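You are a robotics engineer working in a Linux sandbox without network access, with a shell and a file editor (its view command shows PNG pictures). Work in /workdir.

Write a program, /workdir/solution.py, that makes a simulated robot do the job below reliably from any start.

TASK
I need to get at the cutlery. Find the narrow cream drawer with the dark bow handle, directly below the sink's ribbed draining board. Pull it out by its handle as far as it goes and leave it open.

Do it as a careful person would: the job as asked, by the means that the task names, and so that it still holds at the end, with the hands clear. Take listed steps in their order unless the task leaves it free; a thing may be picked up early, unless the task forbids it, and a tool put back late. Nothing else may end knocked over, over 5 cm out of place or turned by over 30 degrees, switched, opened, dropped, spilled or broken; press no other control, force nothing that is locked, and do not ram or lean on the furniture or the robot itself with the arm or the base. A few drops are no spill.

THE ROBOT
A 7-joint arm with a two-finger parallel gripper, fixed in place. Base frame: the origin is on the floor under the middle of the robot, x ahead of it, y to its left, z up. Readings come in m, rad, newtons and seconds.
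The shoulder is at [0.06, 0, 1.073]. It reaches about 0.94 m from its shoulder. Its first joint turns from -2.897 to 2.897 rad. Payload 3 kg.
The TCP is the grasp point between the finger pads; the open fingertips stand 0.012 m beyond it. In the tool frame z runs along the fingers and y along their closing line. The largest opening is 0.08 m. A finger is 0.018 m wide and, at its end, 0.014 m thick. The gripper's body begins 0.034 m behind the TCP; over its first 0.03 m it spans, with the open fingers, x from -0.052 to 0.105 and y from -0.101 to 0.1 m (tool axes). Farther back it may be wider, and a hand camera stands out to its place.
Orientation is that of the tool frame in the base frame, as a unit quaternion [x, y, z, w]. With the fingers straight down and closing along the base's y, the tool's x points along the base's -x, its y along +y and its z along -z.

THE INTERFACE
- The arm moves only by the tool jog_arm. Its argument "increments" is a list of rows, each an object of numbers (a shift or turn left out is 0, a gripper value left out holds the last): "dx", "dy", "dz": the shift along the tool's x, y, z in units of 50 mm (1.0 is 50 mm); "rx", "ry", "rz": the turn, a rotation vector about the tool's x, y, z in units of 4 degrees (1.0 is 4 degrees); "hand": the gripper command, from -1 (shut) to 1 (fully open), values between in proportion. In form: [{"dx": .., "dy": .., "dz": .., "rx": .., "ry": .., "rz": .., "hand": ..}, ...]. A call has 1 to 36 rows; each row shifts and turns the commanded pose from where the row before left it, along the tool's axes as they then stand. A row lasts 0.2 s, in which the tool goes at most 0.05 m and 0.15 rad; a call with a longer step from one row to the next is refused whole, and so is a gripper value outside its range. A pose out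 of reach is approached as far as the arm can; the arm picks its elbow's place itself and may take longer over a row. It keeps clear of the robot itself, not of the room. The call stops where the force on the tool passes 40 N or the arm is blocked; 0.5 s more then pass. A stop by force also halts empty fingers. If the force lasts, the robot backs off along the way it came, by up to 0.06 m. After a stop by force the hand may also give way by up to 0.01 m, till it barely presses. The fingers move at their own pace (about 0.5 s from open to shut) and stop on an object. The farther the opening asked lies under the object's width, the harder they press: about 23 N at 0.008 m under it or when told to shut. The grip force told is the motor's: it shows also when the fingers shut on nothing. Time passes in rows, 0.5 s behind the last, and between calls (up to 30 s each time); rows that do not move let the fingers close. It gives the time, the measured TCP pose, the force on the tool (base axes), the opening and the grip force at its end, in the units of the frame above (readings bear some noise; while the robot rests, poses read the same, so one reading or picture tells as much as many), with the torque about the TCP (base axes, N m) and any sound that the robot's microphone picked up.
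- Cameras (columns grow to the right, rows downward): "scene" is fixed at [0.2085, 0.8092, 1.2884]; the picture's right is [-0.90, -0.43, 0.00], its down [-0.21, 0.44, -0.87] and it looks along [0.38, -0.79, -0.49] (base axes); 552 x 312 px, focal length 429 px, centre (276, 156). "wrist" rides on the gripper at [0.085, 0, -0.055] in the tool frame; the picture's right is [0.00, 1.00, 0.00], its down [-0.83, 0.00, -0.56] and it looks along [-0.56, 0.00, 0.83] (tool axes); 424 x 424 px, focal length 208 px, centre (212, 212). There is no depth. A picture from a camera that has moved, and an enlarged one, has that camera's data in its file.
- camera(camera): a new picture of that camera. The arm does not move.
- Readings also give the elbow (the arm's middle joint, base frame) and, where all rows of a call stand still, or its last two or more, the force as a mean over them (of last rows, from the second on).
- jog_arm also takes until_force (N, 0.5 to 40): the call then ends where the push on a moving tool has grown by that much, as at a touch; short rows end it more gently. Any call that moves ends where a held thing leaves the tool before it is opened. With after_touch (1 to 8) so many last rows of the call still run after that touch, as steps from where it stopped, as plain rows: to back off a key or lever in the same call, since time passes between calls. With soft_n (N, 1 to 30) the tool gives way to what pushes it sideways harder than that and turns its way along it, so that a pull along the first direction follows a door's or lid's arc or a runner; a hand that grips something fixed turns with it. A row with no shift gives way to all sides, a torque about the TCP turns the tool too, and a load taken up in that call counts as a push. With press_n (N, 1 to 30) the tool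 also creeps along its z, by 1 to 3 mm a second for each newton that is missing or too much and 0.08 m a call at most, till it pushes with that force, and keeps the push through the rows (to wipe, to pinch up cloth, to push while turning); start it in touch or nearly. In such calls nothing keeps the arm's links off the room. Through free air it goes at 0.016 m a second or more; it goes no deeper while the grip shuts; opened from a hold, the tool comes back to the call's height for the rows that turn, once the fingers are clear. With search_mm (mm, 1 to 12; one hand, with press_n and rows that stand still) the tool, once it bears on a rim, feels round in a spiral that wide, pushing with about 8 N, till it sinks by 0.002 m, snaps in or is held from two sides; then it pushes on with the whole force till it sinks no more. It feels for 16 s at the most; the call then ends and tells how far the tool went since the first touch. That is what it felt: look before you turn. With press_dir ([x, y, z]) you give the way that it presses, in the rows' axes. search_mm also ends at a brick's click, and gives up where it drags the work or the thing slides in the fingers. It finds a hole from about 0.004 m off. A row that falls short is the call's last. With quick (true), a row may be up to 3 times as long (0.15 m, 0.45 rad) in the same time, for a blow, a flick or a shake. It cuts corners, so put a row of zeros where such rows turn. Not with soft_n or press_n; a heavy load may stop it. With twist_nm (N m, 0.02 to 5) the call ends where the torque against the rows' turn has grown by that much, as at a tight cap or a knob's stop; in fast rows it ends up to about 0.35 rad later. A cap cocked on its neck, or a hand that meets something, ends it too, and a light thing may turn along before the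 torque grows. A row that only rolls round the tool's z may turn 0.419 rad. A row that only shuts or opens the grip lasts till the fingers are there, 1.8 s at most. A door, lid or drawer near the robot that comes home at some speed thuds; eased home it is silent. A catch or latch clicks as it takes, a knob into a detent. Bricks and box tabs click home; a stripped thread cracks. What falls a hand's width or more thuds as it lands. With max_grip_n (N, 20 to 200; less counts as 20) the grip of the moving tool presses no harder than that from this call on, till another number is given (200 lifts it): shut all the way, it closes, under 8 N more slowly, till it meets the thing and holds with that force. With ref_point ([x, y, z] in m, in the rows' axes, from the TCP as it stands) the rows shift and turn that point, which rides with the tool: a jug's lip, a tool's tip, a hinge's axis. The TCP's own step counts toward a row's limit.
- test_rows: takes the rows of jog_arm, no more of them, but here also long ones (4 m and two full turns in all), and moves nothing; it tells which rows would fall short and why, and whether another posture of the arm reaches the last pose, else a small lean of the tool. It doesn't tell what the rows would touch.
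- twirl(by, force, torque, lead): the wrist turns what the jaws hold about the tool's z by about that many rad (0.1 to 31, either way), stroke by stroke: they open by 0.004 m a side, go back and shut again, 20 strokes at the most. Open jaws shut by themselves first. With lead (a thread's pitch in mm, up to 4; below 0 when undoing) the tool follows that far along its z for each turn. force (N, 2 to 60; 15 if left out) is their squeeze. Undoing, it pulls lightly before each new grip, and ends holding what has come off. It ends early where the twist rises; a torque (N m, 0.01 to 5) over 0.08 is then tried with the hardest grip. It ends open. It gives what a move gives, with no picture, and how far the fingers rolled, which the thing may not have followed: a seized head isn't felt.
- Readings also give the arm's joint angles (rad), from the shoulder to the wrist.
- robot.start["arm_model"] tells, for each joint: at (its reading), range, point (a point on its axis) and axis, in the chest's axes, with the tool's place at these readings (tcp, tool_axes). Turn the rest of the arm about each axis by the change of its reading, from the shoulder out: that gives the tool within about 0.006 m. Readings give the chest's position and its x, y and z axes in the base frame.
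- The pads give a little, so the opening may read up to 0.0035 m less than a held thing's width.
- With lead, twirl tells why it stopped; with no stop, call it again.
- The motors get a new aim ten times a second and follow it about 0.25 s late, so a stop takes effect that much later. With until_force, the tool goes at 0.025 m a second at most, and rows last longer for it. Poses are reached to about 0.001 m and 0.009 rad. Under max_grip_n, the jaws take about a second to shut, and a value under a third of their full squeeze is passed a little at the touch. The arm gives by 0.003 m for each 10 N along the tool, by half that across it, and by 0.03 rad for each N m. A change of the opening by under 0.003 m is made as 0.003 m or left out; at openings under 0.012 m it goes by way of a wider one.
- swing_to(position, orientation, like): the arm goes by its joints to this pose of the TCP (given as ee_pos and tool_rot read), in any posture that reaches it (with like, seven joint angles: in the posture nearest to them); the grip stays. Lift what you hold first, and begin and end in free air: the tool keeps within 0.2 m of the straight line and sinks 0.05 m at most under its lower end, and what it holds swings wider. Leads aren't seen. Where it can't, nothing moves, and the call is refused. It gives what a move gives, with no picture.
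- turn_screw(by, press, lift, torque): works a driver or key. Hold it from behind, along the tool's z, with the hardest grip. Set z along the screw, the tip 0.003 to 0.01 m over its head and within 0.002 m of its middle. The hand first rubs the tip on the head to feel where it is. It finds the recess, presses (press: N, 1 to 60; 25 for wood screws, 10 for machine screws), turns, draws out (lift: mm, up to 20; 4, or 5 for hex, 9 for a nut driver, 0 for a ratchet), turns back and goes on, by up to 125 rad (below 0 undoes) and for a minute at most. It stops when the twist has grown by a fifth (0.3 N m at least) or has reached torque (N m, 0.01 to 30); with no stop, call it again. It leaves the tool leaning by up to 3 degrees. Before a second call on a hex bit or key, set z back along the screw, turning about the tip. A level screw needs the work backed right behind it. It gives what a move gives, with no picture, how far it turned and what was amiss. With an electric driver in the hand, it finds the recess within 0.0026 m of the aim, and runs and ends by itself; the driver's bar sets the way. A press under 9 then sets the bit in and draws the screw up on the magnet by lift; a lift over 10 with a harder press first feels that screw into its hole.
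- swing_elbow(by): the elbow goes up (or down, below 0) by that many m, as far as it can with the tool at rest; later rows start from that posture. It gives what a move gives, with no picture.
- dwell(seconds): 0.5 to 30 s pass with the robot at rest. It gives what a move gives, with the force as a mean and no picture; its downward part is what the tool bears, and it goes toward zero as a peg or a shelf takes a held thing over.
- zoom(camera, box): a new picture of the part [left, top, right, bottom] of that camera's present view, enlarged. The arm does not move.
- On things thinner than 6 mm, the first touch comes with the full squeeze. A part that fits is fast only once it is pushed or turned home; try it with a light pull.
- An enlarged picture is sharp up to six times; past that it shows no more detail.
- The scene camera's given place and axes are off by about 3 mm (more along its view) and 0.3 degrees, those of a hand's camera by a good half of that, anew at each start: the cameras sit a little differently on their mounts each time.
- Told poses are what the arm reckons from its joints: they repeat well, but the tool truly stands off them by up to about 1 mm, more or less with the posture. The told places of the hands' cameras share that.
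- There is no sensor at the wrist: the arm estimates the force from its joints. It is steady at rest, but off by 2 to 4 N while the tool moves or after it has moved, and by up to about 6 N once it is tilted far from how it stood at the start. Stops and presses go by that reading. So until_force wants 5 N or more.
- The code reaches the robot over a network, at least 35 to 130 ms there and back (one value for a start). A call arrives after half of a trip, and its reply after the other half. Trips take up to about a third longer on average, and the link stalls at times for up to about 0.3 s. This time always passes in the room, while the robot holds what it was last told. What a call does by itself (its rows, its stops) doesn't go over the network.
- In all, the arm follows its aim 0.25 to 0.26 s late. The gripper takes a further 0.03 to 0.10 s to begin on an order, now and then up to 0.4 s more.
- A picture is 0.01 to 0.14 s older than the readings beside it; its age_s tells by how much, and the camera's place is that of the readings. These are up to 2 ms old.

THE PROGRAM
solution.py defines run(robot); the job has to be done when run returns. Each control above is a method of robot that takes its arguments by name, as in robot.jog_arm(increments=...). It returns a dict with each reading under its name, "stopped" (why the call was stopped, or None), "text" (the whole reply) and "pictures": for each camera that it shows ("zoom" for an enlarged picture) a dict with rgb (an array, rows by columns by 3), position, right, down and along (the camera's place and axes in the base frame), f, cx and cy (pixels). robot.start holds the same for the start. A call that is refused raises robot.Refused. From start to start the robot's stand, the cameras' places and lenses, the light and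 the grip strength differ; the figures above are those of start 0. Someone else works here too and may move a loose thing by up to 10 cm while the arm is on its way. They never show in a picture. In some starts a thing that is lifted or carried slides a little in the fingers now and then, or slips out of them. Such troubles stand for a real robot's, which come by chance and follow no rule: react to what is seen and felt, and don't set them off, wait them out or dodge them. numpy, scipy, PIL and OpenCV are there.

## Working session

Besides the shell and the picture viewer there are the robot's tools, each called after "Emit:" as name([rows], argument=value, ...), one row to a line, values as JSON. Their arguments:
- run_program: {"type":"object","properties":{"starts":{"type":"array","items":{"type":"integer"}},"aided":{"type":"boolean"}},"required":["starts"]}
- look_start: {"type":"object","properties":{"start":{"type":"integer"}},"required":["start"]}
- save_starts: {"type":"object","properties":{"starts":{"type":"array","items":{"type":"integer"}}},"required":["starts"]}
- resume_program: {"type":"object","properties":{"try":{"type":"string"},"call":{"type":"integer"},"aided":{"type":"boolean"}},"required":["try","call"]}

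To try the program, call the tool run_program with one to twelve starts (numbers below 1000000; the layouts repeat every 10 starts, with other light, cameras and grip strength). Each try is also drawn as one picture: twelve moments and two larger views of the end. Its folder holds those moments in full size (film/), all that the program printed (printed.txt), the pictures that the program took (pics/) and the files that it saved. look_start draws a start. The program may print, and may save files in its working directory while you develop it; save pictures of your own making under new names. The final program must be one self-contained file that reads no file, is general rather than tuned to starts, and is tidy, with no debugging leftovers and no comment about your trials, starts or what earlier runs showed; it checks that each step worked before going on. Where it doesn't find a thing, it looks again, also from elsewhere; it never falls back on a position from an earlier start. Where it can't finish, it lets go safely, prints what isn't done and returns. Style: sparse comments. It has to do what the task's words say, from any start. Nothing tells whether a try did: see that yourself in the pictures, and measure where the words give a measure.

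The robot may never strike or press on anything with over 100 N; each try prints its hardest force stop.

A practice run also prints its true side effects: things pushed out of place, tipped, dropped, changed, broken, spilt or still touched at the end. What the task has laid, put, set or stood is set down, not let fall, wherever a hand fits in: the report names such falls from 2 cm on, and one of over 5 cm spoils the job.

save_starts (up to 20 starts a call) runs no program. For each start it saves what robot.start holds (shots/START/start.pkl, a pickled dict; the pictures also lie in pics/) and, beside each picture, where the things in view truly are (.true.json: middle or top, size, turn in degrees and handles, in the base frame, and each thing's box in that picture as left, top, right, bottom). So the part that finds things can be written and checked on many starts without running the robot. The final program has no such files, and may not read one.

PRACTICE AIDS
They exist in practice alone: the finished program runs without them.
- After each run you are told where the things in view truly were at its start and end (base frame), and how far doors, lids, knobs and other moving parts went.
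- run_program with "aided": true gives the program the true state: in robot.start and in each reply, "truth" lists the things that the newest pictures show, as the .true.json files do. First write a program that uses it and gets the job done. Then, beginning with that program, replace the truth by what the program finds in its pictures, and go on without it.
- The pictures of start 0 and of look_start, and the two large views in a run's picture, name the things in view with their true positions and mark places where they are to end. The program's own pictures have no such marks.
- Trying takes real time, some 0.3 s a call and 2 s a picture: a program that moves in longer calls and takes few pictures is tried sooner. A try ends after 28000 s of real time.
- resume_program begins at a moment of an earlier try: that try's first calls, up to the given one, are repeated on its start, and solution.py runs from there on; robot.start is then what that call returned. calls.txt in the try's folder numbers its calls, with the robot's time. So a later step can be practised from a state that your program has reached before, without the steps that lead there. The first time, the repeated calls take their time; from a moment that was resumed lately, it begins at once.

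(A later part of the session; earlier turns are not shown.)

Emit:
run_program(starts=[0,1,2,3,4,5,8,11], aided=true)

```text
start 0: the program ran to its end; ended at 53 s after 34 calls; force stops 0; side effects: none; picture: runs/005_start0/film.png
truly, at the start (base frame, m): cutlery drawer middle [0.864, 0.443, 0.737], slid to 0.0 (shut 0.0, open 0.38)
truly, at the end (base frame, m): cutlery drawer middle [0.596, 0.174, 0.737], slid to 0.3799 (shut 0.0, open 0.38); teaspoon middle [0.608, 0.099, 0.713], turned 45.0 degrees; spoon middle [0.572, 0.135, 0.715], turned 45.0 degrees; spoon middle [0.538, 0.169, 0.715], turned 45.0 degrees; teaspoon middle [0.634, 0.074, 0.713], turned 45.0 degrees; teaspoon middle [0.659, 0.048, 0.713], turned 45.0 degrees
truly, parts that move: cutlery drawer slides from 0 (shut) to 380 (open) mm: 0 at the start, 0 to 380 on the way, 379.9 at the end; narrow cupboard door turns from 0 (shut) to 105 (open) degrees: 0 at the start, 0 to 0 on the way, 0 at the end; right sink door turns from 0 (shut) to 105 (open) degrees: 89 at the start, 89 to 89 on the way, 89 at the end
-> [0.6434 0.2269 0.8482] None [0.271, 0.497, 0.028, 2.155, 2.447, 0.721, -1.25] [-0.4, -1.6, 1.2] []
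go [0.657 0.241 0.749] -> [0.6576 0.2407 0.7504] None [0.178, 0.92, 0.042, 2.026, 2.552, 1.388, -1.491] [-1.5, -2.9, -0.3] []
go [0.7   0.284 0.749] -> [0.7    0.2845 0.7481] None [0.223, 1.0, 0.07, 1.827, 2.588, 1.271, -1.457] [-1.4, -2.8, -0.7] []
go [0.717 0.301 0.749] -> [0.7164 0.3006 0.7488] None [0.241, 1.031, 0.079, 1.745, 2.601, 1.22, -1.442] [-0.9, -3.5, -0.2] []
    26.1 None [0.716, 0.3001, 0.7491] [-3.4, -4.0, 0.4] [-2.97, -4.22, 0.44] 0.0086 23.7 [0.239, 1.03, 0.079, 1.749, 2.601, 1.222, -1.443] [0.0006]
    34.0 None [0.59, 0.1742, 0.7491] [0.1, 1.5, -0.4] None 0.0086 22.8 [0.079, 0.853, -0.003, 2.265, 2.433, 1.557, -1.553] [0.1787]
    41.8 None [0.4626, 0.0467, 0.749] [0.0, 0.0, 0.8] None 0.0086 23.1 [-0.089, 0.845, -0.229, 2.539, 2.075, 1.836, -1.686] [0.3589]
    43.7 stopped in row 7: the force on the tool changed by as much as was asked; the commanded pose now lies on the row's line, as far along as the tool got [0.4477, 0.0319, 0.749] [-1.7, -1.5, 1.0] None 0.0086 23.5 [-0.115, 0.855, -0.262, 2.553, 2.019, 1.864, -1.707] [0.3793]
    45.1 None [0.4472, 0.0314, 0.749] [0.7, 0.4, 0.6] [0.61, 0.31, 0.6] 0.0086 23.0 [-0.117, 0.857, -0.264, 2.553, 2.016, 1.866, -1.707] [0.38]
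    46.5 None [0.4472, 0.0314, 0.749] [4.1, 2.4, 0.5] [4.2, 2.26, 0.61] 0.0086 23.6 [-0.117, 0.857, -0.264, 2.553, 2.016, 1.866, -1.707] [0.38]
    47.9 None [0.4472, 0.0314, 0.749] [7.7, 5.7, 0.6] [7.65, 5.86, 0.62] 0.0086 23.3 [-0.117, 0.857, -0.264, 2.552, 2.014, 1.868, -1.707] [0.38]
    49.9 None [0.4473, 0.0314, 0.7491] [-1.4, -3.0, 0.8] [-1.34, -2.92, 0.55] 0.0517 0.0 [-0.119, 0.857, -0.262, 2.552, 2.014, 1.868, -1.707] [0.3799]
time: 49.9
ee_pos: [0.4473, 0.0314, 0.7491]
tool_rot: [0.268, 0.652, 0.656, 0.27]
contact_force: [-1.4, -3.0, 0.8]
mean force: [-1.34, -2.92, 0.55]
moment: [-0.28, -0.09, 0.05]
grip_width: 0.0517
gripper_force: 0.0
joint angles: [-0.119, 0.857, -0.262, 2.552, 2.014, 1.868, -1.707]
elbow: [0.3469, -0.0549, 1.2201]
joints allow a turn about the tool's z of: [3.84, -2.443]
chest position: [0.0001, 0.0001, 1.0729]
chest axes: [[1.0, 0.0, 0.0], [0.0, 1.0, 0.0], [0.0, 0.0, 1.0]]
go [ 0.391 -0.025  0.749] -> [ 0.3864 -0.0296  0.7494] None [-0.211, 0.911, -0.414, 2.578, 1.791, 1.957, -1.777] [-1.0, -2.6, 0.2] []
go [ 0.377 -0.039  0.849] -> [ 0.3759 -0.0394  0.8493] None [0.141, 0.084, -0.726, 2.934, 1.717, 1.164, -1.408] [-1.3, -1.8, -1.0] []

start 1: the program ran to its end; ended at 53 s after 34 calls; force stops 0; side effects: none; picture: runs/005_start1/film.png
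truly, at the start (base frame, m): cutlery drawer middle [0.935, 0.513, 0.737], slid to 0.0 (shut 0.0, open 0.38)
truly, at the end (base frame, m): cutlery drawer middle [0.666, 0.245, 0.737], slid to 0.3799 (shut 0.0, open 0.38); teaspoon middle [0.679, 0.17, 0.713], turned 45.0 degrees; spoon middle [0.643, 0.206, 0.715], turned 45.0 degrees; spoon middle [0.609, 0.24, 0.715], turned 45.0 degrees; teaspoon middle [0.704, 0.145, 0.713], turned 45.0 degrees; spoon middle [0.575, 0.274, 0.715], turned 45.0 degrees; teaspoon middle [0.73, 0.119, 0.713], turned 45.0 degrees
truly, parts that move: cutlery drawer slides from 0 (shut) to 380 (open) mm: 0 at the start, 0 to 380 on the way, 379.9 at the end; narrow cupboard door turns from 0 (shut) to 105 (open) degrees: 0 at the start, 0 to 0 on the way, 0 at the end; right sink door turns from 0 (shut) to 105 (open) degrees: 89 at the start, 89 to 89 on the way, 89 at the end
1.185] [0.0]
go [0.713 0.297 0.849] -> [0.7135 0.2963 0.8497] None [0.192, 0.702, 0.22, 1.791, 2.433, 0.497, -1.25] [-2.4, -0.1, 2.2] []
go [0.727 0.311 0.749] -> [0.7275 0.3107 0.7486] None [0.147, 1.07, 0.197, 1.679, 2.548, 1.14, -1.496] [-1.4, 1.1, 2.0] []
go [0.77  0.354 0.749] -> [0.7701 0.3542 0.7488] None [0.22, 1.189, 0.201, 1.41, 2.562, 1.004, -1.449] [-1.4, 1.6, 0.8] []
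go [0.787 0.371 0.749] -> [0.7868 0.3706 0.7485] None [0.25, 1.251, 0.204, 1.283, 2.567, 0.951, -1.422] [-1.8, 0.2, 1.2] []
    26.4 None [0.7867, 0.3704, 0.7494] [-2.5, -0.8, 3.5] [-2.74, -0.71, 3.03] 0.0086 26.4 [0.248, 1.248, 0.202, 1.285, 2.566, 0.951, -1.422] [0.0002]
    34.3 None [0.6595, 0.2432, 0.7493] [2.9, 0.9, 2.9] None 0.0086 26.7 [0.031, 0.946, 0.182, 2.004, 2.485, 1.33, -1.564] [0.1799]
    42.1 None [0.533, 0.1165, 0.7491] [2.7, 1.4, 3.2] None 0.0086 26.5 [-0.143, 0.827, 0.03, 2.409, 2.227, 1.613, -1.658] [0.359]
    44.2 stopped in row 7: the force on the tool changed by as much as was asked; the commanded pose now lies on the row's line, as far along as the tool got [0.5181, 0.1016, 0.7491] [1.1, -0.2, 0.1] None 0.0086 25.9 [-0.164, 0.824, 0.002, 2.44, 2.18, 1.644, -1.672] [0.38]
    45.5 None [0.5181, 0.1016, 0.7491] [3.5, 2.5, -0.2] [3.38, 2.53, -0.16] 0.0086 26.1 [-0.164, 0.824, 0.002, 2.44, 2.18, 1.644, -1.672] [0.38]
    46.9 None [0.5181, 0.1016, 0.7491] [6.6, 5.9, 0.0] [6.54, 5.8, -0.15] 0.0086 26.0 [-0.166, 0.824, 0.002, 2.44, 2.18, 1.644, -1.672] [0.38]
    48.3 None [0.5181, 0.1016, 0.7491] [11.8, 7.9, -0.1] [11.73, 7.91, -0.13] 0.0086 26.0 [-0.166, 0.824, 0.002, 2.44, 2.18, 1.646, -1.672] [0.38]
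    50.0 None [0.5181, 0.1016, 0.749] [-0.5, -0.7, 0.0] [-0.39, -0.62, -0.09] 0.0524 0.1 [-0.166, 0.824, 0.002, 2.438, 2.18, 1.644, -1.672] [0.3799]
time: 50.0
ee_pos: [0.5181, 0.1016, 0.749]
tool_rot: [0.267, 0.653, 0.656, 0.268]
contact_force: [-0.5, -0.7, 0.0]
mean force: [-0.39, -0.62, -0.09]
moment: [0.07, 0.24, -0.09]
grip_width: 0.0524
gripper_force: 0.1
joint angles: [-0.166, 0.824, 0.002, 2.438, 2.18, 1.644, -1.672]
elbow: [0.344, -0.047, 1.2268]
joints allow a turn about the tool's z of: [3.84, -2.443]
chest position: [0.0001, 0.0, 1.0731]
chest axes: [[1.0, 0.0, 0.0], [0.0, 1.0, 0.0], [0.0, 0.0, 1.0]]
go [0.462 0.045 0.749] -> [0.4565 0.0403 0.7495] None [-0.251, 0.824, -0.129, 2.543, 1.993, 1.749, -1.733] [-1.1, 0.2, 0.9] []
go [0.447 0.031 0.849] -> [0.4469 0.0306 0.8488] None [-0.07, 0.129, -0.161, 2.824, 2.035, 1.056, -1.368] [-1.4, 1.0, 1.4] []

start 2: the program ran to its end; ended at 53 s after 34 calls; force stops 0; side effects: none; picture: runs/005_start2/film.png
truly, at the start (base frame, m): cutlery drawer middle [0.864, 0.513, 0.737], slid to 0.0 (shut 0.0, open 0.38)
truly, at the end (base frame, m): cutlery drawer middle [0.596, 0.244, 0.737], slid to 0.3799 (shut 0.0, open 0.38); teaspoon middle [0.608, 0.17, 0.713], turned 45.0 degrees; spoon middle [0.572, 0.206, 0.715], turned 45.0 degrees; spoon middle [0.538, 0.24, 0.715], turned 45.0 degrees; teaspoon middle [0.634, 0.144, 0.713], turned 45.0 degrees; spoon middle [0.504, 0.274, 0.715], turned 45.0 degrees; teaspoon middle [0.659, 0.119, 0.713], turned 45.0 degrees; spoon middle [0.47, 0.308, 0.715], turned 45.0 degrees
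truly, parts that move: cutlery drawer slides from 0 (shut) to 380 (open) mm: 0 at the start, 0 to 380 on the way, 379.9 at the end; narrow cupboard door turns from 0 (shut) to 105 (open) degrees: 0 at the start, 0 to 0 on the way, 0 at the end; right sink door turns from 0 (shut) to 105 (open) degrees: 89 at the start, 89 to 89 on the way, 89 at the end
.297 0.849] -> [0.6436 0.2979 0.8492] None [0.419, 0.546, 0.009, 2.054, 2.581, 0.644, -1.265] [2.1, -1.6, -1.0] []
go [0.657 0.311 0.749] -> [0.6565 0.3108 0.7496] None [0.349, 0.948, 0.017, 1.955, 2.707, 1.349, -1.487] [3.7, -2.8, -3.0] []
go [0.7   0.354 0.749] -> [0.6996 0.3544 0.7488] None [0.382, 1.035, 0.038, 1.73, 2.731, 1.21, -1.45] [2.8, -3.0, -2.8] []
go [0.717 0.371 0.749] -> [0.7174 0.3704 0.7494] None [0.358, 1.08, 0.084, 1.627, 2.714, 1.141, -1.461] [3.5, -2.1, -2.8] []
    27.3 None [0.7172, 0.3702, 0.7489] [3.2, -1.5, -3.3] [3.45, -1.41, -3.27] 0.0087 28.4 [0.358, 1.08, 0.084, 1.628, 2.714, 1.143, -1.461] [0.0003]
    35.1 None [0.5905, 0.2434, 0.7491] [6.3, -1.3, -3.3] None 0.0087 27.7 [0.213, 0.86, 0.037, 2.231, 2.601, 1.51, -1.562] [0.1792]
    42.9 None [0.4639, 0.117, 0.7491] [6.4, -2.5, -3.8] None 0.0087 27.5 [0.07, 0.834, -0.159, 2.581, 2.281, 1.84, -1.693] [0.3582]
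    44.6 stopped in row 7: the force on the tool changed by as much as was asked; the commanded pose now lies on the row's line, as far along as the tool got [0.4489, 0.1019, 0.7489] [6.5, -0.9, -2.9] None 0.0087 28.4 [0.049, 0.846, -0.194, 2.602, 2.224, 1.876, -1.714] [0.3795]
    46.0 None [0.4485, 0.1016, 0.7489] [9.6, 2.7, -2.5] [9.7, 2.68, -2.59] 0.0087 27.6 [0.049, 0.846, -0.194, 2.604, 2.222, 1.876, -1.716] [0.38]
    47.3 None [0.4485, 0.1016, 0.7489] [12.5, 5.2, -2.6] [12.44, 5.23, -2.58] 0.0087 28.2 [0.047, 0.846, -0.194, 2.604, 2.222, 1.878, -1.716] [0.38]
    48.7 None [0.4485, 0.1016, 0.7489] [14.9, 7.6, -2.6] [14.9, 7.55, -2.59] 0.0087 27.6 [0.047, 0.846, -0.194, 2.604, 2.22, 1.878, -1.716] [0.38]
    50.6 None [0.4486, 0.1017, 0.7489] [4.7, -1.5, -2.5] [4.89, -1.48, -2.68] 0.052 0.1 [0.047, 0.846, -0.192, 2.604, 2.222, 1.876, -1.716] [0.3799]
time: 50.6
ee_pos: [0.4486, 0.1017, 0.7489]
tool_rot: [0.267, 0.652, 0.657, 0.269]
contact_force: [4.7, -1.5, -2.5]
mean force: [4.89, -1.48, -2.68]
moment: [0.38, 0.27, 0.46]
grip_width: 0.052
gripper_force: 0.1
joint angles: [0.047, 0.846, -0.192, 2.604, 2.222, 1.876, -1.716]
elbow: [0.3511, -0.0022, 1.222]
joints allow a turn about the tool's z of: [4.014, -2.269]
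chest position: [0.0001, -0.0001, 1.0731]
chest axes: [[1.0, 0.0, 0.0], [0.0, 1.0, 0.0], [0.0, 0.0, 1.0]]
go [0.392 0.045 0.749] -> [0.3873 0.0408 0.7493] None [-0.031, 0.911, -0.351, 2.67, 1.998, 2.002, -1.812] [4.9, -1.8, -2.7] []
go [0.378 0.031 0.849] -> [0.3787 0.031  0.8492] None [0.274, 0.021, -0.59, 3.004, 1.979, 1.091, -1.44] [2.8, -1.8, -1.5] []

start 3: the program ran to its end; ended at 52 s after 34 calls; force stops 0; side effects: none; picture: runs/005_start3/film.png
truly, at the start (base frame, m): cutlery drawer middle [0.864, 0.443, 0.737], slid to 0.0 (shut 0.0, open 0.38)
truly, at the end (base frame, m): cutlery drawer middle [0.596, 0.174, 0.737], slid to 0.3799 (shut 0.0, open 0.38); teaspoon middle [0.608, 0.099, 0.713], turned 45.0 degrees; spoon middle [0.572, 0.135, 0.715], turned 45.0 degrees; spoon middle [0.538, 0.169, 0.715], turned 45.0 degrees; teaspoon middle [0.634, 0.074, 0.713], turned 45.0 degrees; spoon middle [0.504, 0.203, 0.715], turned 45.0 degrees; spoon middle [0.47, 0.237, 0.715], turned 45.0 degrees
truly, parts that move: cutlery drawer slides from 0 (shut) to 380 (open) mm: 0 at the start, 0 to 380 on the way, 379.9 at the end; narrow cupboard door turns from 0 (shut) to 105 (open) degrees: 0 at the start, 0 to 0 on the way, 0 at the end; right sink door turns from 0 (shut) to 105 (open) degrees: 89 at the start, 89 to 89 on the way, 89 at the end
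.227 0.849] -> [0.6436 0.2284 0.8481] None [0.251, 0.501, 0.047, 2.154, 2.442, 0.719, -1.255] [0.3, 0.2, 0.6] []
go [0.657 0.241 0.749] -> [0.6566 0.2413 0.751 ] None [0.162, 0.918, 0.059, 2.032, 2.55, 1.382, -1.503] [-0.8, 0.9, 0.3] []
go [0.7   0.284 0.749] -> [0.7005 0.284  0.7487] None [0.209, 1.0, 0.084, 1.826, 2.58, 1.262, -1.464] [-0.9, 2.0, 0.2] []
go [0.717 0.301 0.749] -> [0.716  0.3014 0.7486] None [0.229, 1.031, 0.093, 1.745, 2.594, 1.213, -1.452] [-2.0, -1.0, -0.5] []
    26.3 None [0.7159, 0.3014, 0.7486] [-1.4, 1.4, 0.0] [-1.15, 1.24, 0.03] 0.0086 24.5 [0.227, 1.033, 0.094, 1.745, 2.595, 1.215, -1.454] [0.0001]
    34.1 None [0.5894, 0.1741, 0.7486] [1.3, 4.2, -1.2] None 0.0086 24.0 [0.065, 0.848, 0.01, 2.271, 2.436, 1.541, -1.56] [0.1795]
    41.9 None [0.4616, 0.0465, 0.7489] [4.9, 0.0, -1.2] None 0.0086 24.0 [-0.105, 0.833, -0.215, 2.55, 2.08, 1.813, -1.689] [0.36]
    43.6 stopped in row 7: the force on the tool changed by as much as was asked; the commanded pose now lies on the row's line, as far along as the tool got [0.4472, 0.0324, 0.7488] [-0.1, 1.4, -1.1] None 0.0086 24.4 [-0.129, 0.845, -0.248, 2.564, 2.026, 1.841, -1.709] [0.3795]
    45.0 None [0.4469, 0.032, 0.7488] [1.6, 3.9, -2.4] [1.62, 3.72, -2.2] 0.0086 23.9 [-0.129, 0.845, -0.248, 2.564, 2.025, 1.843, -1.71] [0.38]
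    46.3 None [0.4469, 0.032, 0.7488] [6.2, 6.7, -2.1] [6.28, 6.77, -2.21] 0.0086 24.2 [-0.129, 0.845, -0.248, 2.564, 2.025, 1.843, -1.71] [0.38]
    47.7 None [0.4469, 0.032, 0.7488] [10.8, 9.9, -2.2] [10.7, 9.9, -2.18] 0.0086 23.8 [-0.131, 0.845, -0.248, 2.564, 2.023, 1.845, -1.71] [0.38]
    49.6 None [0.4469, 0.0321, 0.7487] [-0.3, 0.9, -2.3] [-0.35, 0.96, -2.21] 0.0521 0.0 [-0.131, 0.845, -0.248, 2.564, 2.025, 1.841, -1.71] [0.3799]
time: 49.6
ee_pos: [0.4469, 0.0321, 0.7487]
tool_rot: [0.274, 0.655, 0.65, 0.272]
contact_force: [-0.3, 0.9, -2.3]
mean force: [-0.35, 0.96, -2.21]
moment: [0.39, -0.41, 0.08]
grip_width: 0.0521
gripper_force: 0.0
joint angles: [-0.131, 0.845, -0.248, 2.564, 2.025, 1.841, -1.71]
elbow: [0.3439, -0.0578, 1.223]
joints allow a turn about the tool's z of: [3.84, -2.443]
chest position: [0.0002, -0.0001, 1.0732]
chest axes: [[1.0, 0.0, 0.0], [0.0, 1.0, 0.0], [0.0, 0.0, 1.0]]
go [ 0.39  -0.024  0.749] -> [ 0.3863 -0.029   0.7496] None [-0.23, 0.909, -0.4, 2.576, 1.782, 1.95, -1.784] [-1.1, 1.2, -0.4] []
go [ 0.376 -0.039  0.849] -> [ 0.3758 -0.0377  0.8483] None [0.12, 0.091, -0.703, 2.93, 1.714, 1.168, -1.407] [-1.3, 0.6, -1.7] []

start 4: the program ran to its end; ended at 54 s after 34 calls; force stops 0; side effects: none; picture: runs/005_start4/film.png
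truly, at the start (base frame, m): cutlery drawer middle [0.935, 0.513, 0.737], slid to 0.0 (shut 0.0, open 0.38)
truly, at the end (base frame, m): cutlery drawer middle [0.666, 0.245, 0.737], slid to 0.3798 (shut 0.0, open 0.38); teaspoon middle [0.679, 0.17, 0.713], turned 45.0 degrees; spoon middle [0.643, 0.206, 0.715], turned 45.0 degrees; spoon middle [0.609, 0.24, 0.715], turned 45.0 degrees; teaspoon middle [0.704, 0.145, 0.713], turned 45.0 degrees; spoon middle [0.575, 0.274, 0.715], turned 45.0 degrees; spoon middle [0.541, 0.308, 0.715], turned 45.0 degrees
truly, parts that move: cutlery drawer slides from 0 (shut) to 380 (open) mm: 0 at the start, 0 to 380 on the way, 379.8 at the end; narrow cupboard door turns from 0 (shut) to 105 (open) degrees: 0 at the start, 0 to 0 on the way, 0 at the end; right sink door turns from 0 (shut) to 105 (open) degrees: 89 at the start, 89 to 89 on the way, 89 at the end
.456, 1.016, -1.185] [0.0]
go [0.713 0.297 0.849] -> [0.7136 0.297  0.8495] None [0.19, 0.703, 0.223, 1.789, 2.443, 0.497, -1.262] [0.6, 2.4, -1.8] []
go [0.727 0.311 0.749] -> [0.7273 0.3109 0.7488] None [0.143, 1.068, 0.202, 1.681, 2.55, 1.133, -1.499] [0.7, 2.1, 0.9] []
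go [0.77  0.354 0.749] -> [0.7697 0.3546 0.7484] None [0.215, 1.19, 0.208, 1.41, 2.56, 0.998, -1.445] [-0.6, 3.5, 1.5] []
go [0.787 0.371 0.749] -> [0.7865 0.3705 0.7493] None [0.246, 1.248, 0.204, 1.286, 2.56, 0.946, -1.424] [0.1, 2.9, 0.1] []
    27.9 None [0.7864, 0.3702, 0.7483] [-0.1, 1.8, 0.0] [0.11, 1.9, 0.07] 0.0087 25.6 [0.244, 1.251, 0.206, 1.285, 2.56, 0.955, -1.424] [0.0003]
    35.8 None [0.66, 0.244, 0.7484] [0.3, 6.6, 0.1] None 0.0087 26.1 [0.026, 0.951, 0.185, 1.998, 2.478, 1.332, -1.567] [0.1787]
    43.5 None [0.5332, 0.1175, 0.7486] [1.6, 7.3, 3.2] None 0.0087 26.2 [-0.152, 0.84, 0.038, 2.405, 2.234, 1.628, -1.67] [0.3576]
    45.4 stopped in row 7: the force on the tool changed by as much as was asked; the commanded pose now lies on the row's line, as far along as the tool got [0.5175, 0.1018, 0.7486] [1.0, 6.4, 0.4] None 0.0087 26.0 [-0.175, 0.834, 0.012, 2.442, 2.194, 1.658, -1.686] [0.3799]
    46.8 None [0.5174, 0.1017, 0.7486] [4.1, 8.1, 0.2] [4.06, 8.12, 0.24] 0.0087 26.1 [-0.176, 0.834, 0.012, 2.443, 2.194, 1.66, -1.686] [0.38]
    48.1 None [0.5174, 0.1017, 0.7486] [8.6, 11.5, 0.2] [8.63, 11.55, 0.27] 0.0087 26.1 [-0.176, 0.834, 0.012, 2.443, 2.192, 1.66, -1.686] [0.38]
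    49.5 None [0.5174, 0.1017, 0.7486] [12.9, 14.4, 0.0] [12.78, 14.63, -0.13] 0.0087 25.9 [-0.176, 0.836, 0.01, 2.442, 2.19, 1.663, -1.686] [0.38]
    51.5 None [0.5176, 0.1017, 0.7486] [0.8, 4.5, 0.5] [0.78, 4.65, 0.35] 0.0519 0.0 [-0.178, 0.836, 0.012, 2.44, 2.192, 1.662, -1.686] [0.3798]
time: 51.5
ee_pos: [0.5176, 0.1017, 0.7486]
tool_rot: [0.271, 0.646, 0.658, 0.277]
contact_force: [0.8, 4.5, 0.5]
mean force: [0.78, 4.65, 0.35]
moment: [0.0, -0.27, -0.39]
grip_width: 0.0519
gripper_force: 0.0
joint angles: [-0.178, 0.836, 0.012, 2.44, 2.192, 1.662, -1.686]
elbow: [0.345, -0.0499, 1.2239]
joints allow a turn about the tool's z of: [3.84, -2.443]
chest position: [-0.0, 0.0, 1.073]
chest axes: [[1.0, 0.0, 0.0], [0.0, 1.0, 0.0], [0.0, 0.0, 1.0]]
go [0.461 0.045 0.749] -> [0.4564 0.0405 0.7493] None [-0.253, 0.824, -0.127, 2.541, 1.988, 1.745, -1.73] [1.0, 4.1, -1.0] []
go [0.447 0.031 0.849] -> [0.4462 0.0299 0.8484] None [-0.073, 0.129, -0.159, 2.826, 2.04, 1.058, -1.37] [-0.6, 2.2, 0.0] []

start 5: the program ran to its end; ended at 50 s after 34 calls; force stops 0; side effects: none; picture: runs/005_start5/film.png
truly, at the start (base frame, m): cutlery drawer middle [0.864, 0.513, 0.737], slid to 0.0 (shut 0.0, open 0.38)
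truly, at the end (base frame, m): cutlery drawer middle [0.596, 0.245, 0.737], slid to 0.3799 (shut 0.0, open 0.38); teaspoon middle [0.608, 0.17, 0.713], turned 45.0 degrees; spoon middle [0.572, 0.206, 0.715], turned 45.0 degrees; spoon middle [0.538, 0.24, 0.715], turned 45.0 degrees; spoon middle [0.504, 0.274, 0.715], turned 45.0 degrees; spoon middle [0.47, 0.308, 0.715], turned 45.0 degrees
truly, parts that move: cutlery drawer slides from 0 (shut) to 380 (open) mm: 0 at the start, 0 to 380 on the way, 379.9 at the end; narrow cupboard door turns from 0 (shut) to 105 (open) degrees: 0 at the start, 0 to 0 on the way, 0 at the end; right sink door turns from 0 (shut) to 105 (open) degrees: 89 at the start, 89 to 89 on the way, 89 at the end
0.297 0.849] -> [0.6444 0.2988 0.8497] None [0.428, 0.548, 0.002, 2.053, 2.59, 0.648, -1.267] [0.0, -1.1, 0.4] []
go [0.657 0.311 0.749] -> [0.6568 0.3115 0.7495] None [0.354, 0.948, 0.012, 1.953, 2.705, 1.347, -1.478] [0.5, -1.1, -0.4] []
go [0.7   0.354 0.749] -> [0.6998 0.354  0.7489] None [0.387, 1.037, 0.031, 1.73, 2.73, 1.216, -1.454] [1.7, -1.4, 1.1] []
go [0.717 0.371 0.749] -> [0.7173 0.3712 0.7488] None [0.358, 1.082, 0.086, 1.625, 2.714, 1.14, -1.463] [-0.2, -0.4, -0.5] []
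    24.5 None [0.7177, 0.3712, 0.7509] [-0.9, -1.2, 3.5] [-0.81, -1.12, 3.33] 0.0086 30.7 [0.358, 1.079, 0.086, 1.627, 2.716, 1.14, -1.464] [0.0]
    32.3 None [0.5909, 0.2441, 0.7502] [2.8, 0.8, 2.5] None 0.0086 30.8 [0.213, 0.859, 0.035, 2.229, 2.592, 1.511, -1.567] [0.1797]
    40.0 None [0.4634, 0.116, 0.7499] [3.7, -1.5, -3.4] None 0.0086 31.4 [0.068, 0.824, -0.157, 2.588, 2.286, 1.827, -1.693] [0.3601]
    41.7 stopped in row 6: the force on the tool changed by as much as was asked; the commanded pose now lies on the row's line, as far along as the tool got [0.4495, 0.1021, 0.7498] [1.1, -1.0, -0.7] None 0.0086 30.9 [0.049, 0.834, -0.188, 2.611, 2.236, 1.861, -1.716] [0.3798]
    43.1 None [0.4493, 0.102, 0.7498] [4.1, 1.8, -2.1] [4.16, 1.53, -1.95] 0.0086 31.0 [0.049, 0.833, -0.188, 2.611, 2.236, 1.861, -1.716] [0.38]
    44.4 None [0.4493, 0.102, 0.7498] [8.7, 5.2, -3.8] [8.6, 5.21, -3.65] 0.0086 31.0 [0.047, 0.834, -0.188, 2.611, 2.234, 1.861, -1.717] [0.38]
    45.8 None [0.4493, 0.102, 0.7498] [12.9, 8.5, -5.3] [12.75, 8.58, -5.39] 0.0086 31.4 [0.047, 0.834, -0.188, 2.611, 2.232, 1.864, -1.717] [0.38]
    47.2 None [0.4493, 0.1021, 0.7498] [-0.3, -1.4, -0.4] [-0.13, -1.49, -0.34] 0.0523 0.0 [0.047, 0.834, -0.187, 2.611, 2.234, 1.862, -1.717] [0.3799]
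time: 47.2
ee_pos: [0.4493, 0.1021, 0.7498]
tool_rot: [0.269, 0.655, 0.652, 0.271]
contact_force: [-0.3, -1.4, -0.4]
mean force: [-0.13, -1.49, -0.34]
moment: [0.07, 0.15, 0.05]
grip_width: 0.0523
gripper_force: 0.0
joint angles: [0.047, 0.834, -0.187, 2.611, 2.234, 1.862, -1.717]
elbow: [0.349, -0.002, 1.2252]
joints allow a turn about the tool's z of: [4.014, -2.269]
chest position: [0.0001, -0.0, 1.0729]
chest axes: [[1.0, 0.0, 0.0], [0.0, 1.0, 0.0], [0.0, 0.0, 1.0]]
go [0.393 0.046 0.75 ] -> [0.3877 0.0408 0.7505] None [-0.035, 0.902, -0.351, 2.674, 1.995, 1.991, -1.801] [1.8, -0.6, -1.0] []
go [0.379 0.031 0.85 ] -> [0.3783 0.0315 0.8489] None [0.267, 0.023, -0.581, 3.007, 1.991, 1.096, -1.452] [1.7, -0.7, 0.6] []

start 8: the program ran to its end; ended at 52 s after 34 calls; force stops 0; side effects: none; picture: runs/005_start8/film.png
truly, at the start (base frame, m): cutlery drawer middle [0.864, 0.513, 0.737], slid to 0.0 (shut 0.0, open 0.38)
truly, at the end (base frame, m): cutlery drawer middle [0.596, 0.245, 0.737], slid to 0.3799 (shut 0.0, open 0.38); teaspoon middle [0.608, 0.17, 0.713], turned 45.0 degrees; spoon middle [0.572, 0.206, 0.715], turned 45.0 degrees; spoon middle [0.538, 0.24, 0.715], turned 45.0 degrees; teaspoon middle [0.634, 0.145, 0.713], turned 45.0 degrees; spoon middle [0.504, 0.274, 0.715], turned 45.0 degrees; spoon middle [0.47, 0.308, 0.715], turned 45.0 degrees
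truly, parts that move: cutlery drawer slides from 0 (shut) to 380 (open) mm: 0 at the start, 0 to 380 on the way, 379.9 at the end; narrow cupboard door turns from 0 (shut) to 105 (open) degrees: 0 at the start, 0 to 0 on the way, 0 at the end; right sink door turns from 0 (shut) to 105 (open) degrees: 89 at the start, 89 to 89 on the way, 89 at the end
o [0.643 0.297 0.849] -> [0.6428 0.2972 0.8479] None [0.433, 0.548, -0.005, 2.059, 2.595, 0.651, -1.272] [-0.1, -6.5, 0.0] []
go [0.657 0.311 0.749] -> [0.6574 0.3102 0.7498] None [0.358, 0.944, 0.005, 1.953, 2.7, 1.342, -1.478] [1.3, -7.8, 3.0] []
go [0.7   0.354 0.749] -> [0.7    0.354  0.7498] None [0.389, 1.035, 0.031, 1.731, 2.737, 1.215, -1.45] [0.9, -7.9, 0.0] []
go [0.717 0.371 0.749] -> [0.7167 0.371  0.7484] None [0.356, 1.084, 0.089, 1.627, 2.717, 1.143, -1.468] [-0.1, -7.3, 2.4] []
    26.1 None [0.7168, 0.3702, 0.7494] [-2.3, -8.8, 3.2] [-2.34, -8.89, 3.04] 0.0084 42.1 [0.354, 1.082, 0.089, 1.63, 2.714, 1.148, -1.468] [0.0006]
    34.0 None [0.5905, 0.2444, 0.7489] [1.7, -2.1, 0.3] None 0.0084 42.2 [0.209, 0.857, 0.038, 2.229, 2.59, 1.501, -1.564] [0.1789]
    41.8 None [0.4636, 0.117, 0.7489] [2.1, -1.3, -3.9] None 0.0084 41.9 [0.063, 0.826, -0.154, 2.585, 2.279, 1.824, -1.693] [0.3584]
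    43.7 stopped in row 7: the force on the tool changed by as much as was asked; the commanded pose now lies on the row's line, as far along as the tool got [0.4486, 0.102, 0.749] [4.1, -5.6, 1.7] None 0.0084 42.1 [0.038, 0.846, -0.185, 2.606, 2.225, 1.876, -1.721] [0.3798]
    45.1 None [0.4485, 0.1018, 0.749] [8.5, -3.6, 0.2] [8.61, -3.56, 0.15] 0.0084 41.5 [0.038, 0.846, -0.185, 2.606, 2.224, 1.876, -1.723] [0.38]
    46.5 None [0.4485, 0.1018, 0.749] [11.0, 0.9, -0.8] [10.96, 0.84, -0.96] 0.0084 41.4 [0.037, 0.846, -0.185, 2.606, 2.224, 1.876, -1.723] [0.38]
    47.9 None [0.4485, 0.1018, 0.749] [13.4, 3.2, -1.9] [13.43, 3.21, -1.94] 0.0084 41.8 [0.037, 0.846, -0.185, 2.606, 2.224, 1.876, -1.723] [0.38]
    49.4 None [0.4485, 0.1019, 0.749] [3.6, -6.6, 2.1] [3.64, -6.43, 2.07] 0.0525 0.0 [0.037, 0.846, -0.183, 2.606, 2.224, 1.874, -1.723] [0.3799]
time: 49.4
ee_pos: [0.4485, 0.1019, 0.749]
tool_rot: [0.269, 0.651, 0.656, 0.271]
contact_force: [3.6, -6.6, 2.1]
mean force: [3.64, -6.43, 2.07]
moment: [-0.03, 0.32, 0.92]
grip_width: 0.0525
gripper_force: 0.0
joint angles: [0.037, 0.846, -0.183, 2.606, 2.224, 1.874, -1.723]
elbow: [0.3511, -0.0039, 1.222]
joints allow a turn about the tool's z of: [4.014, -2.269]
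chest position: [-0.0, -0.0001, 1.073]
chest axes: [[1.0, 0.0, 0.0], [0.0, 1.0, 0.0], [0.0, 0.0, 1.0]]
go [0.392 0.045 0.749] -> [0.3876 0.041  0.7493] None [-0.04, 0.913, -0.346, 2.667, 1.99, 2.0, -1.815] [0.4, -6.7, 2.3] []
go [0.378 0.031 0.849] -> [0.3771 0.0317 0.8487] None [0.271, 0.019, -0.586, 3.009, 1.984, 1.093, -1.445] [0.4, -4.7, 0.1] []

start 11: the program ran to its end; ended at 54 s after 34 calls; force stops 0; side effects: none; picture: runs/005_start11/film.png
truly, at the start (base frame, m): cutlery drawer middle [0.935, 0.513, 0.737], slid to 0.0 (shut 0.0, open 0.38)
truly, at the end (base frame, m): cutlery drawer middle [0.666, 0.244, 0.737], slid to 0.3799 (shut 0.0, open 0.38); teaspoon middle [0.679, 0.17, 0.713], turned 45.0 degrees; spoon middle [0.643, 0.206, 0.715], turned 45.0 degrees; spoon middle [0.609, 0.24, 0.715], turned 45.0 degrees; teaspoon middle [0.704, 0.144, 0.713], turned 45.0 degrees; spoon middle [0.575, 0.274, 0.715], turned 45.0 degrees; teaspoon middle [0.73, 0.119, 0.713], turned 45.0 degrees
truly, parts that move: cutlery drawer slides from 0 (shut) to 380 (open) mm: 0 at the start, 0 to 380 on the way, 379.9 at the end; narrow cupboard door turns from 0 (shut) to 105 (open) degrees: 0 at the start, 0 to 0 on the way, 0 at the end; right sink door turns from 0 (shut) to 105 (open) degrees: 89 at the start, 89 to 89 on the way, 89 at the end
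297 0.849] -> [0.7141 0.297  0.8486] None [0.291, 0.693, 0.112, 1.798, 2.44, 0.529, -1.189] [-5.0, -2.3, 1.8] []
go [0.728 0.311 0.749] -> [0.7285 0.3118 0.7499] None [0.229, 1.059, 0.11, 1.681, 2.595, 1.176, -1.45] [-5.9, -1.0, 1.0] []
go [0.771 0.354 0.749] -> [0.7719 0.354  0.7483] None [0.286, 1.183, 0.117, 1.408, 2.608, 1.033, -1.398] [-6.3, -1.4, 0.7] []
go [0.788 0.371 0.749] -> [0.7871 0.3712 0.7486] None [0.312, 1.239, 0.119, 1.286, 2.611, 0.972, -1.375] [-6.4, -0.7, 1.5] []
    26.9 None [0.7873, 0.371, 0.7491] [-6.3, -0.9, 1.9] [-6.34, -0.81, 1.76] 0.0084 40.3 [0.311, 1.239, 0.119, 1.288, 2.611, 0.974, -1.375] [-0.0]
    34.9 None [0.66, 0.2439, 0.7489] [-4.1, 2.0, 0.9] None 0.0084 40.0 [0.122, 0.932, 0.096, 2.007, 2.519, 1.356, -1.511] [0.1797]
    42.7 None [0.5331, 0.1169, 0.749] [-8.5, 3.8, 1.7] None 0.0084 40.1 [-0.044, 0.824, -0.047, 2.417, 2.272, 1.658, -1.621] [0.3593]
    44.5 stopped in row 7: the force on the tool changed by as much as was asked; the commanded pose now lies on the row's line, as far along as the tool got [0.5186, 0.1021, 0.7489] [-5.4, 1.5, 0.3] None 0.0084 40.5 [-0.065, 0.822, -0.073, 2.449, 2.232, 1.689, -1.637] [0.3799]
    46.0 None [0.5186, 0.1021, 0.7489] [-1.8, 3.9, 0.3] [-1.81, 3.8, 0.29] 0.0084 39.9 [-0.065, 0.822, -0.073, 2.449, 2.231, 1.689, -1.637] [0.38]
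    47.4 None [0.5186, 0.1021, 0.7489] [2.3, 6.4, 0.3] [2.28, 6.48, 0.31] 0.0084 39.9 [-0.065, 0.822, -0.073, 2.449, 2.231, 1.689, -1.637] [0.38]
    48.8 None [0.5186, 0.1021, 0.7489] [4.7, 10.6, 0.3] [4.69, 10.57, 0.32] 0.0084 39.8 [-0.065, 0.822, -0.073, 2.449, 2.231, 1.691, -1.637] [0.38]
    50.9 None [0.5186, 0.102, 0.7489] [-5.8, 0.7, 0.3] [-5.81, 0.76, 0.32] 0.0516 0.0 [-0.065, 0.822, -0.072, 2.449, 2.231, 1.689, -1.637] [0.3799]
time: 50.9
ee_pos: [0.5186, 0.102, 0.7489]
tool_rot: [0.27, 0.654, 0.654, 0.269]
contact_force: [-5.8, 0.7, 0.3]
mean force: [-5.81, 0.76, 0.32]
moment: [-0.18, -0.12, -0.53]
grip_width: 0.0516
gripper_force: 0.0
joint angles: [-0.065, 0.822, -0.072, 2.449, 2.231, 1.689, -1.637]
elbow: [0.3461, -0.025, 1.2281]
joints allow a turn about the tool's z of: [3.84, -2.443]
chest position: [-0.0001, -0.0001, 1.0732]
chest axes: [[1.0, 0.0, 0.0], [0.0, 1.0, 0.0], [0.0, 0.0, 1.0]]
go [0.462 0.045 0.749] -> [0.4579 0.0405 0.7496] None [-0.148, 0.834, -0.204, 2.545, 2.033, 1.806, -1.703] [-5.7, -0.8, 2.4] []
go [0.448 0.031 0.849] -> [0.4473 0.0307 0.8483] None [0.049, 0.138, -0.279, 2.826, 2.046, 1.082, -1.37] [-4.3, -0.3, 0.4] []
```

```bash
cd /workdir; cat > dev/load.py <<'E'
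import pickle,glob,numpy as np
def pic(run,name):
    r=pickle.load(open(f'{run}/{name}.pkl','rb')); return list(r['pictures'].values())[0]
def truth(run): return pickle.load(open(f'{run}/truth.pkl','rb'))
def mont(ims,cols,out,scale=1):
    import cv2
    ims=[cv2.resize(i if i.ndim==3 else np.dstack([i]*3),None,fx=scale,fy=scale,interpolation=cv2.INTER_CUBIC) for i in ims]
    h=max(i.shape[0] for i in ims); w=max(i.shape[1] for i in ims)
    M=np.zeros((h*((len(ims)+cols-1)//cols),w*cols,3),np.uint8)
    for k,i in enumerate(ims): M[h*(k//cols):h*(k//cols)+i.shape[0],w*(k%cols):w*(k%cols)+i.shape[1]]=i
    cv2.imwrite(out,M[...,::-1])
E
python - <<'E'
import sys; sys.path.insert(0,'dev')
from load import *
mont([pic(f'runs/005_start{s}',f'v{k}')['rgb'] for s in (1,2,5,8) for k in range(4)],4,'m.png')
mont([pic(f'runs/005_start{s}',k)['rgb'] for s in (1,5,8) for k in ('obl','lev','shut','obl2')],4,'m2.png')
E
```

```text
(no output)
```

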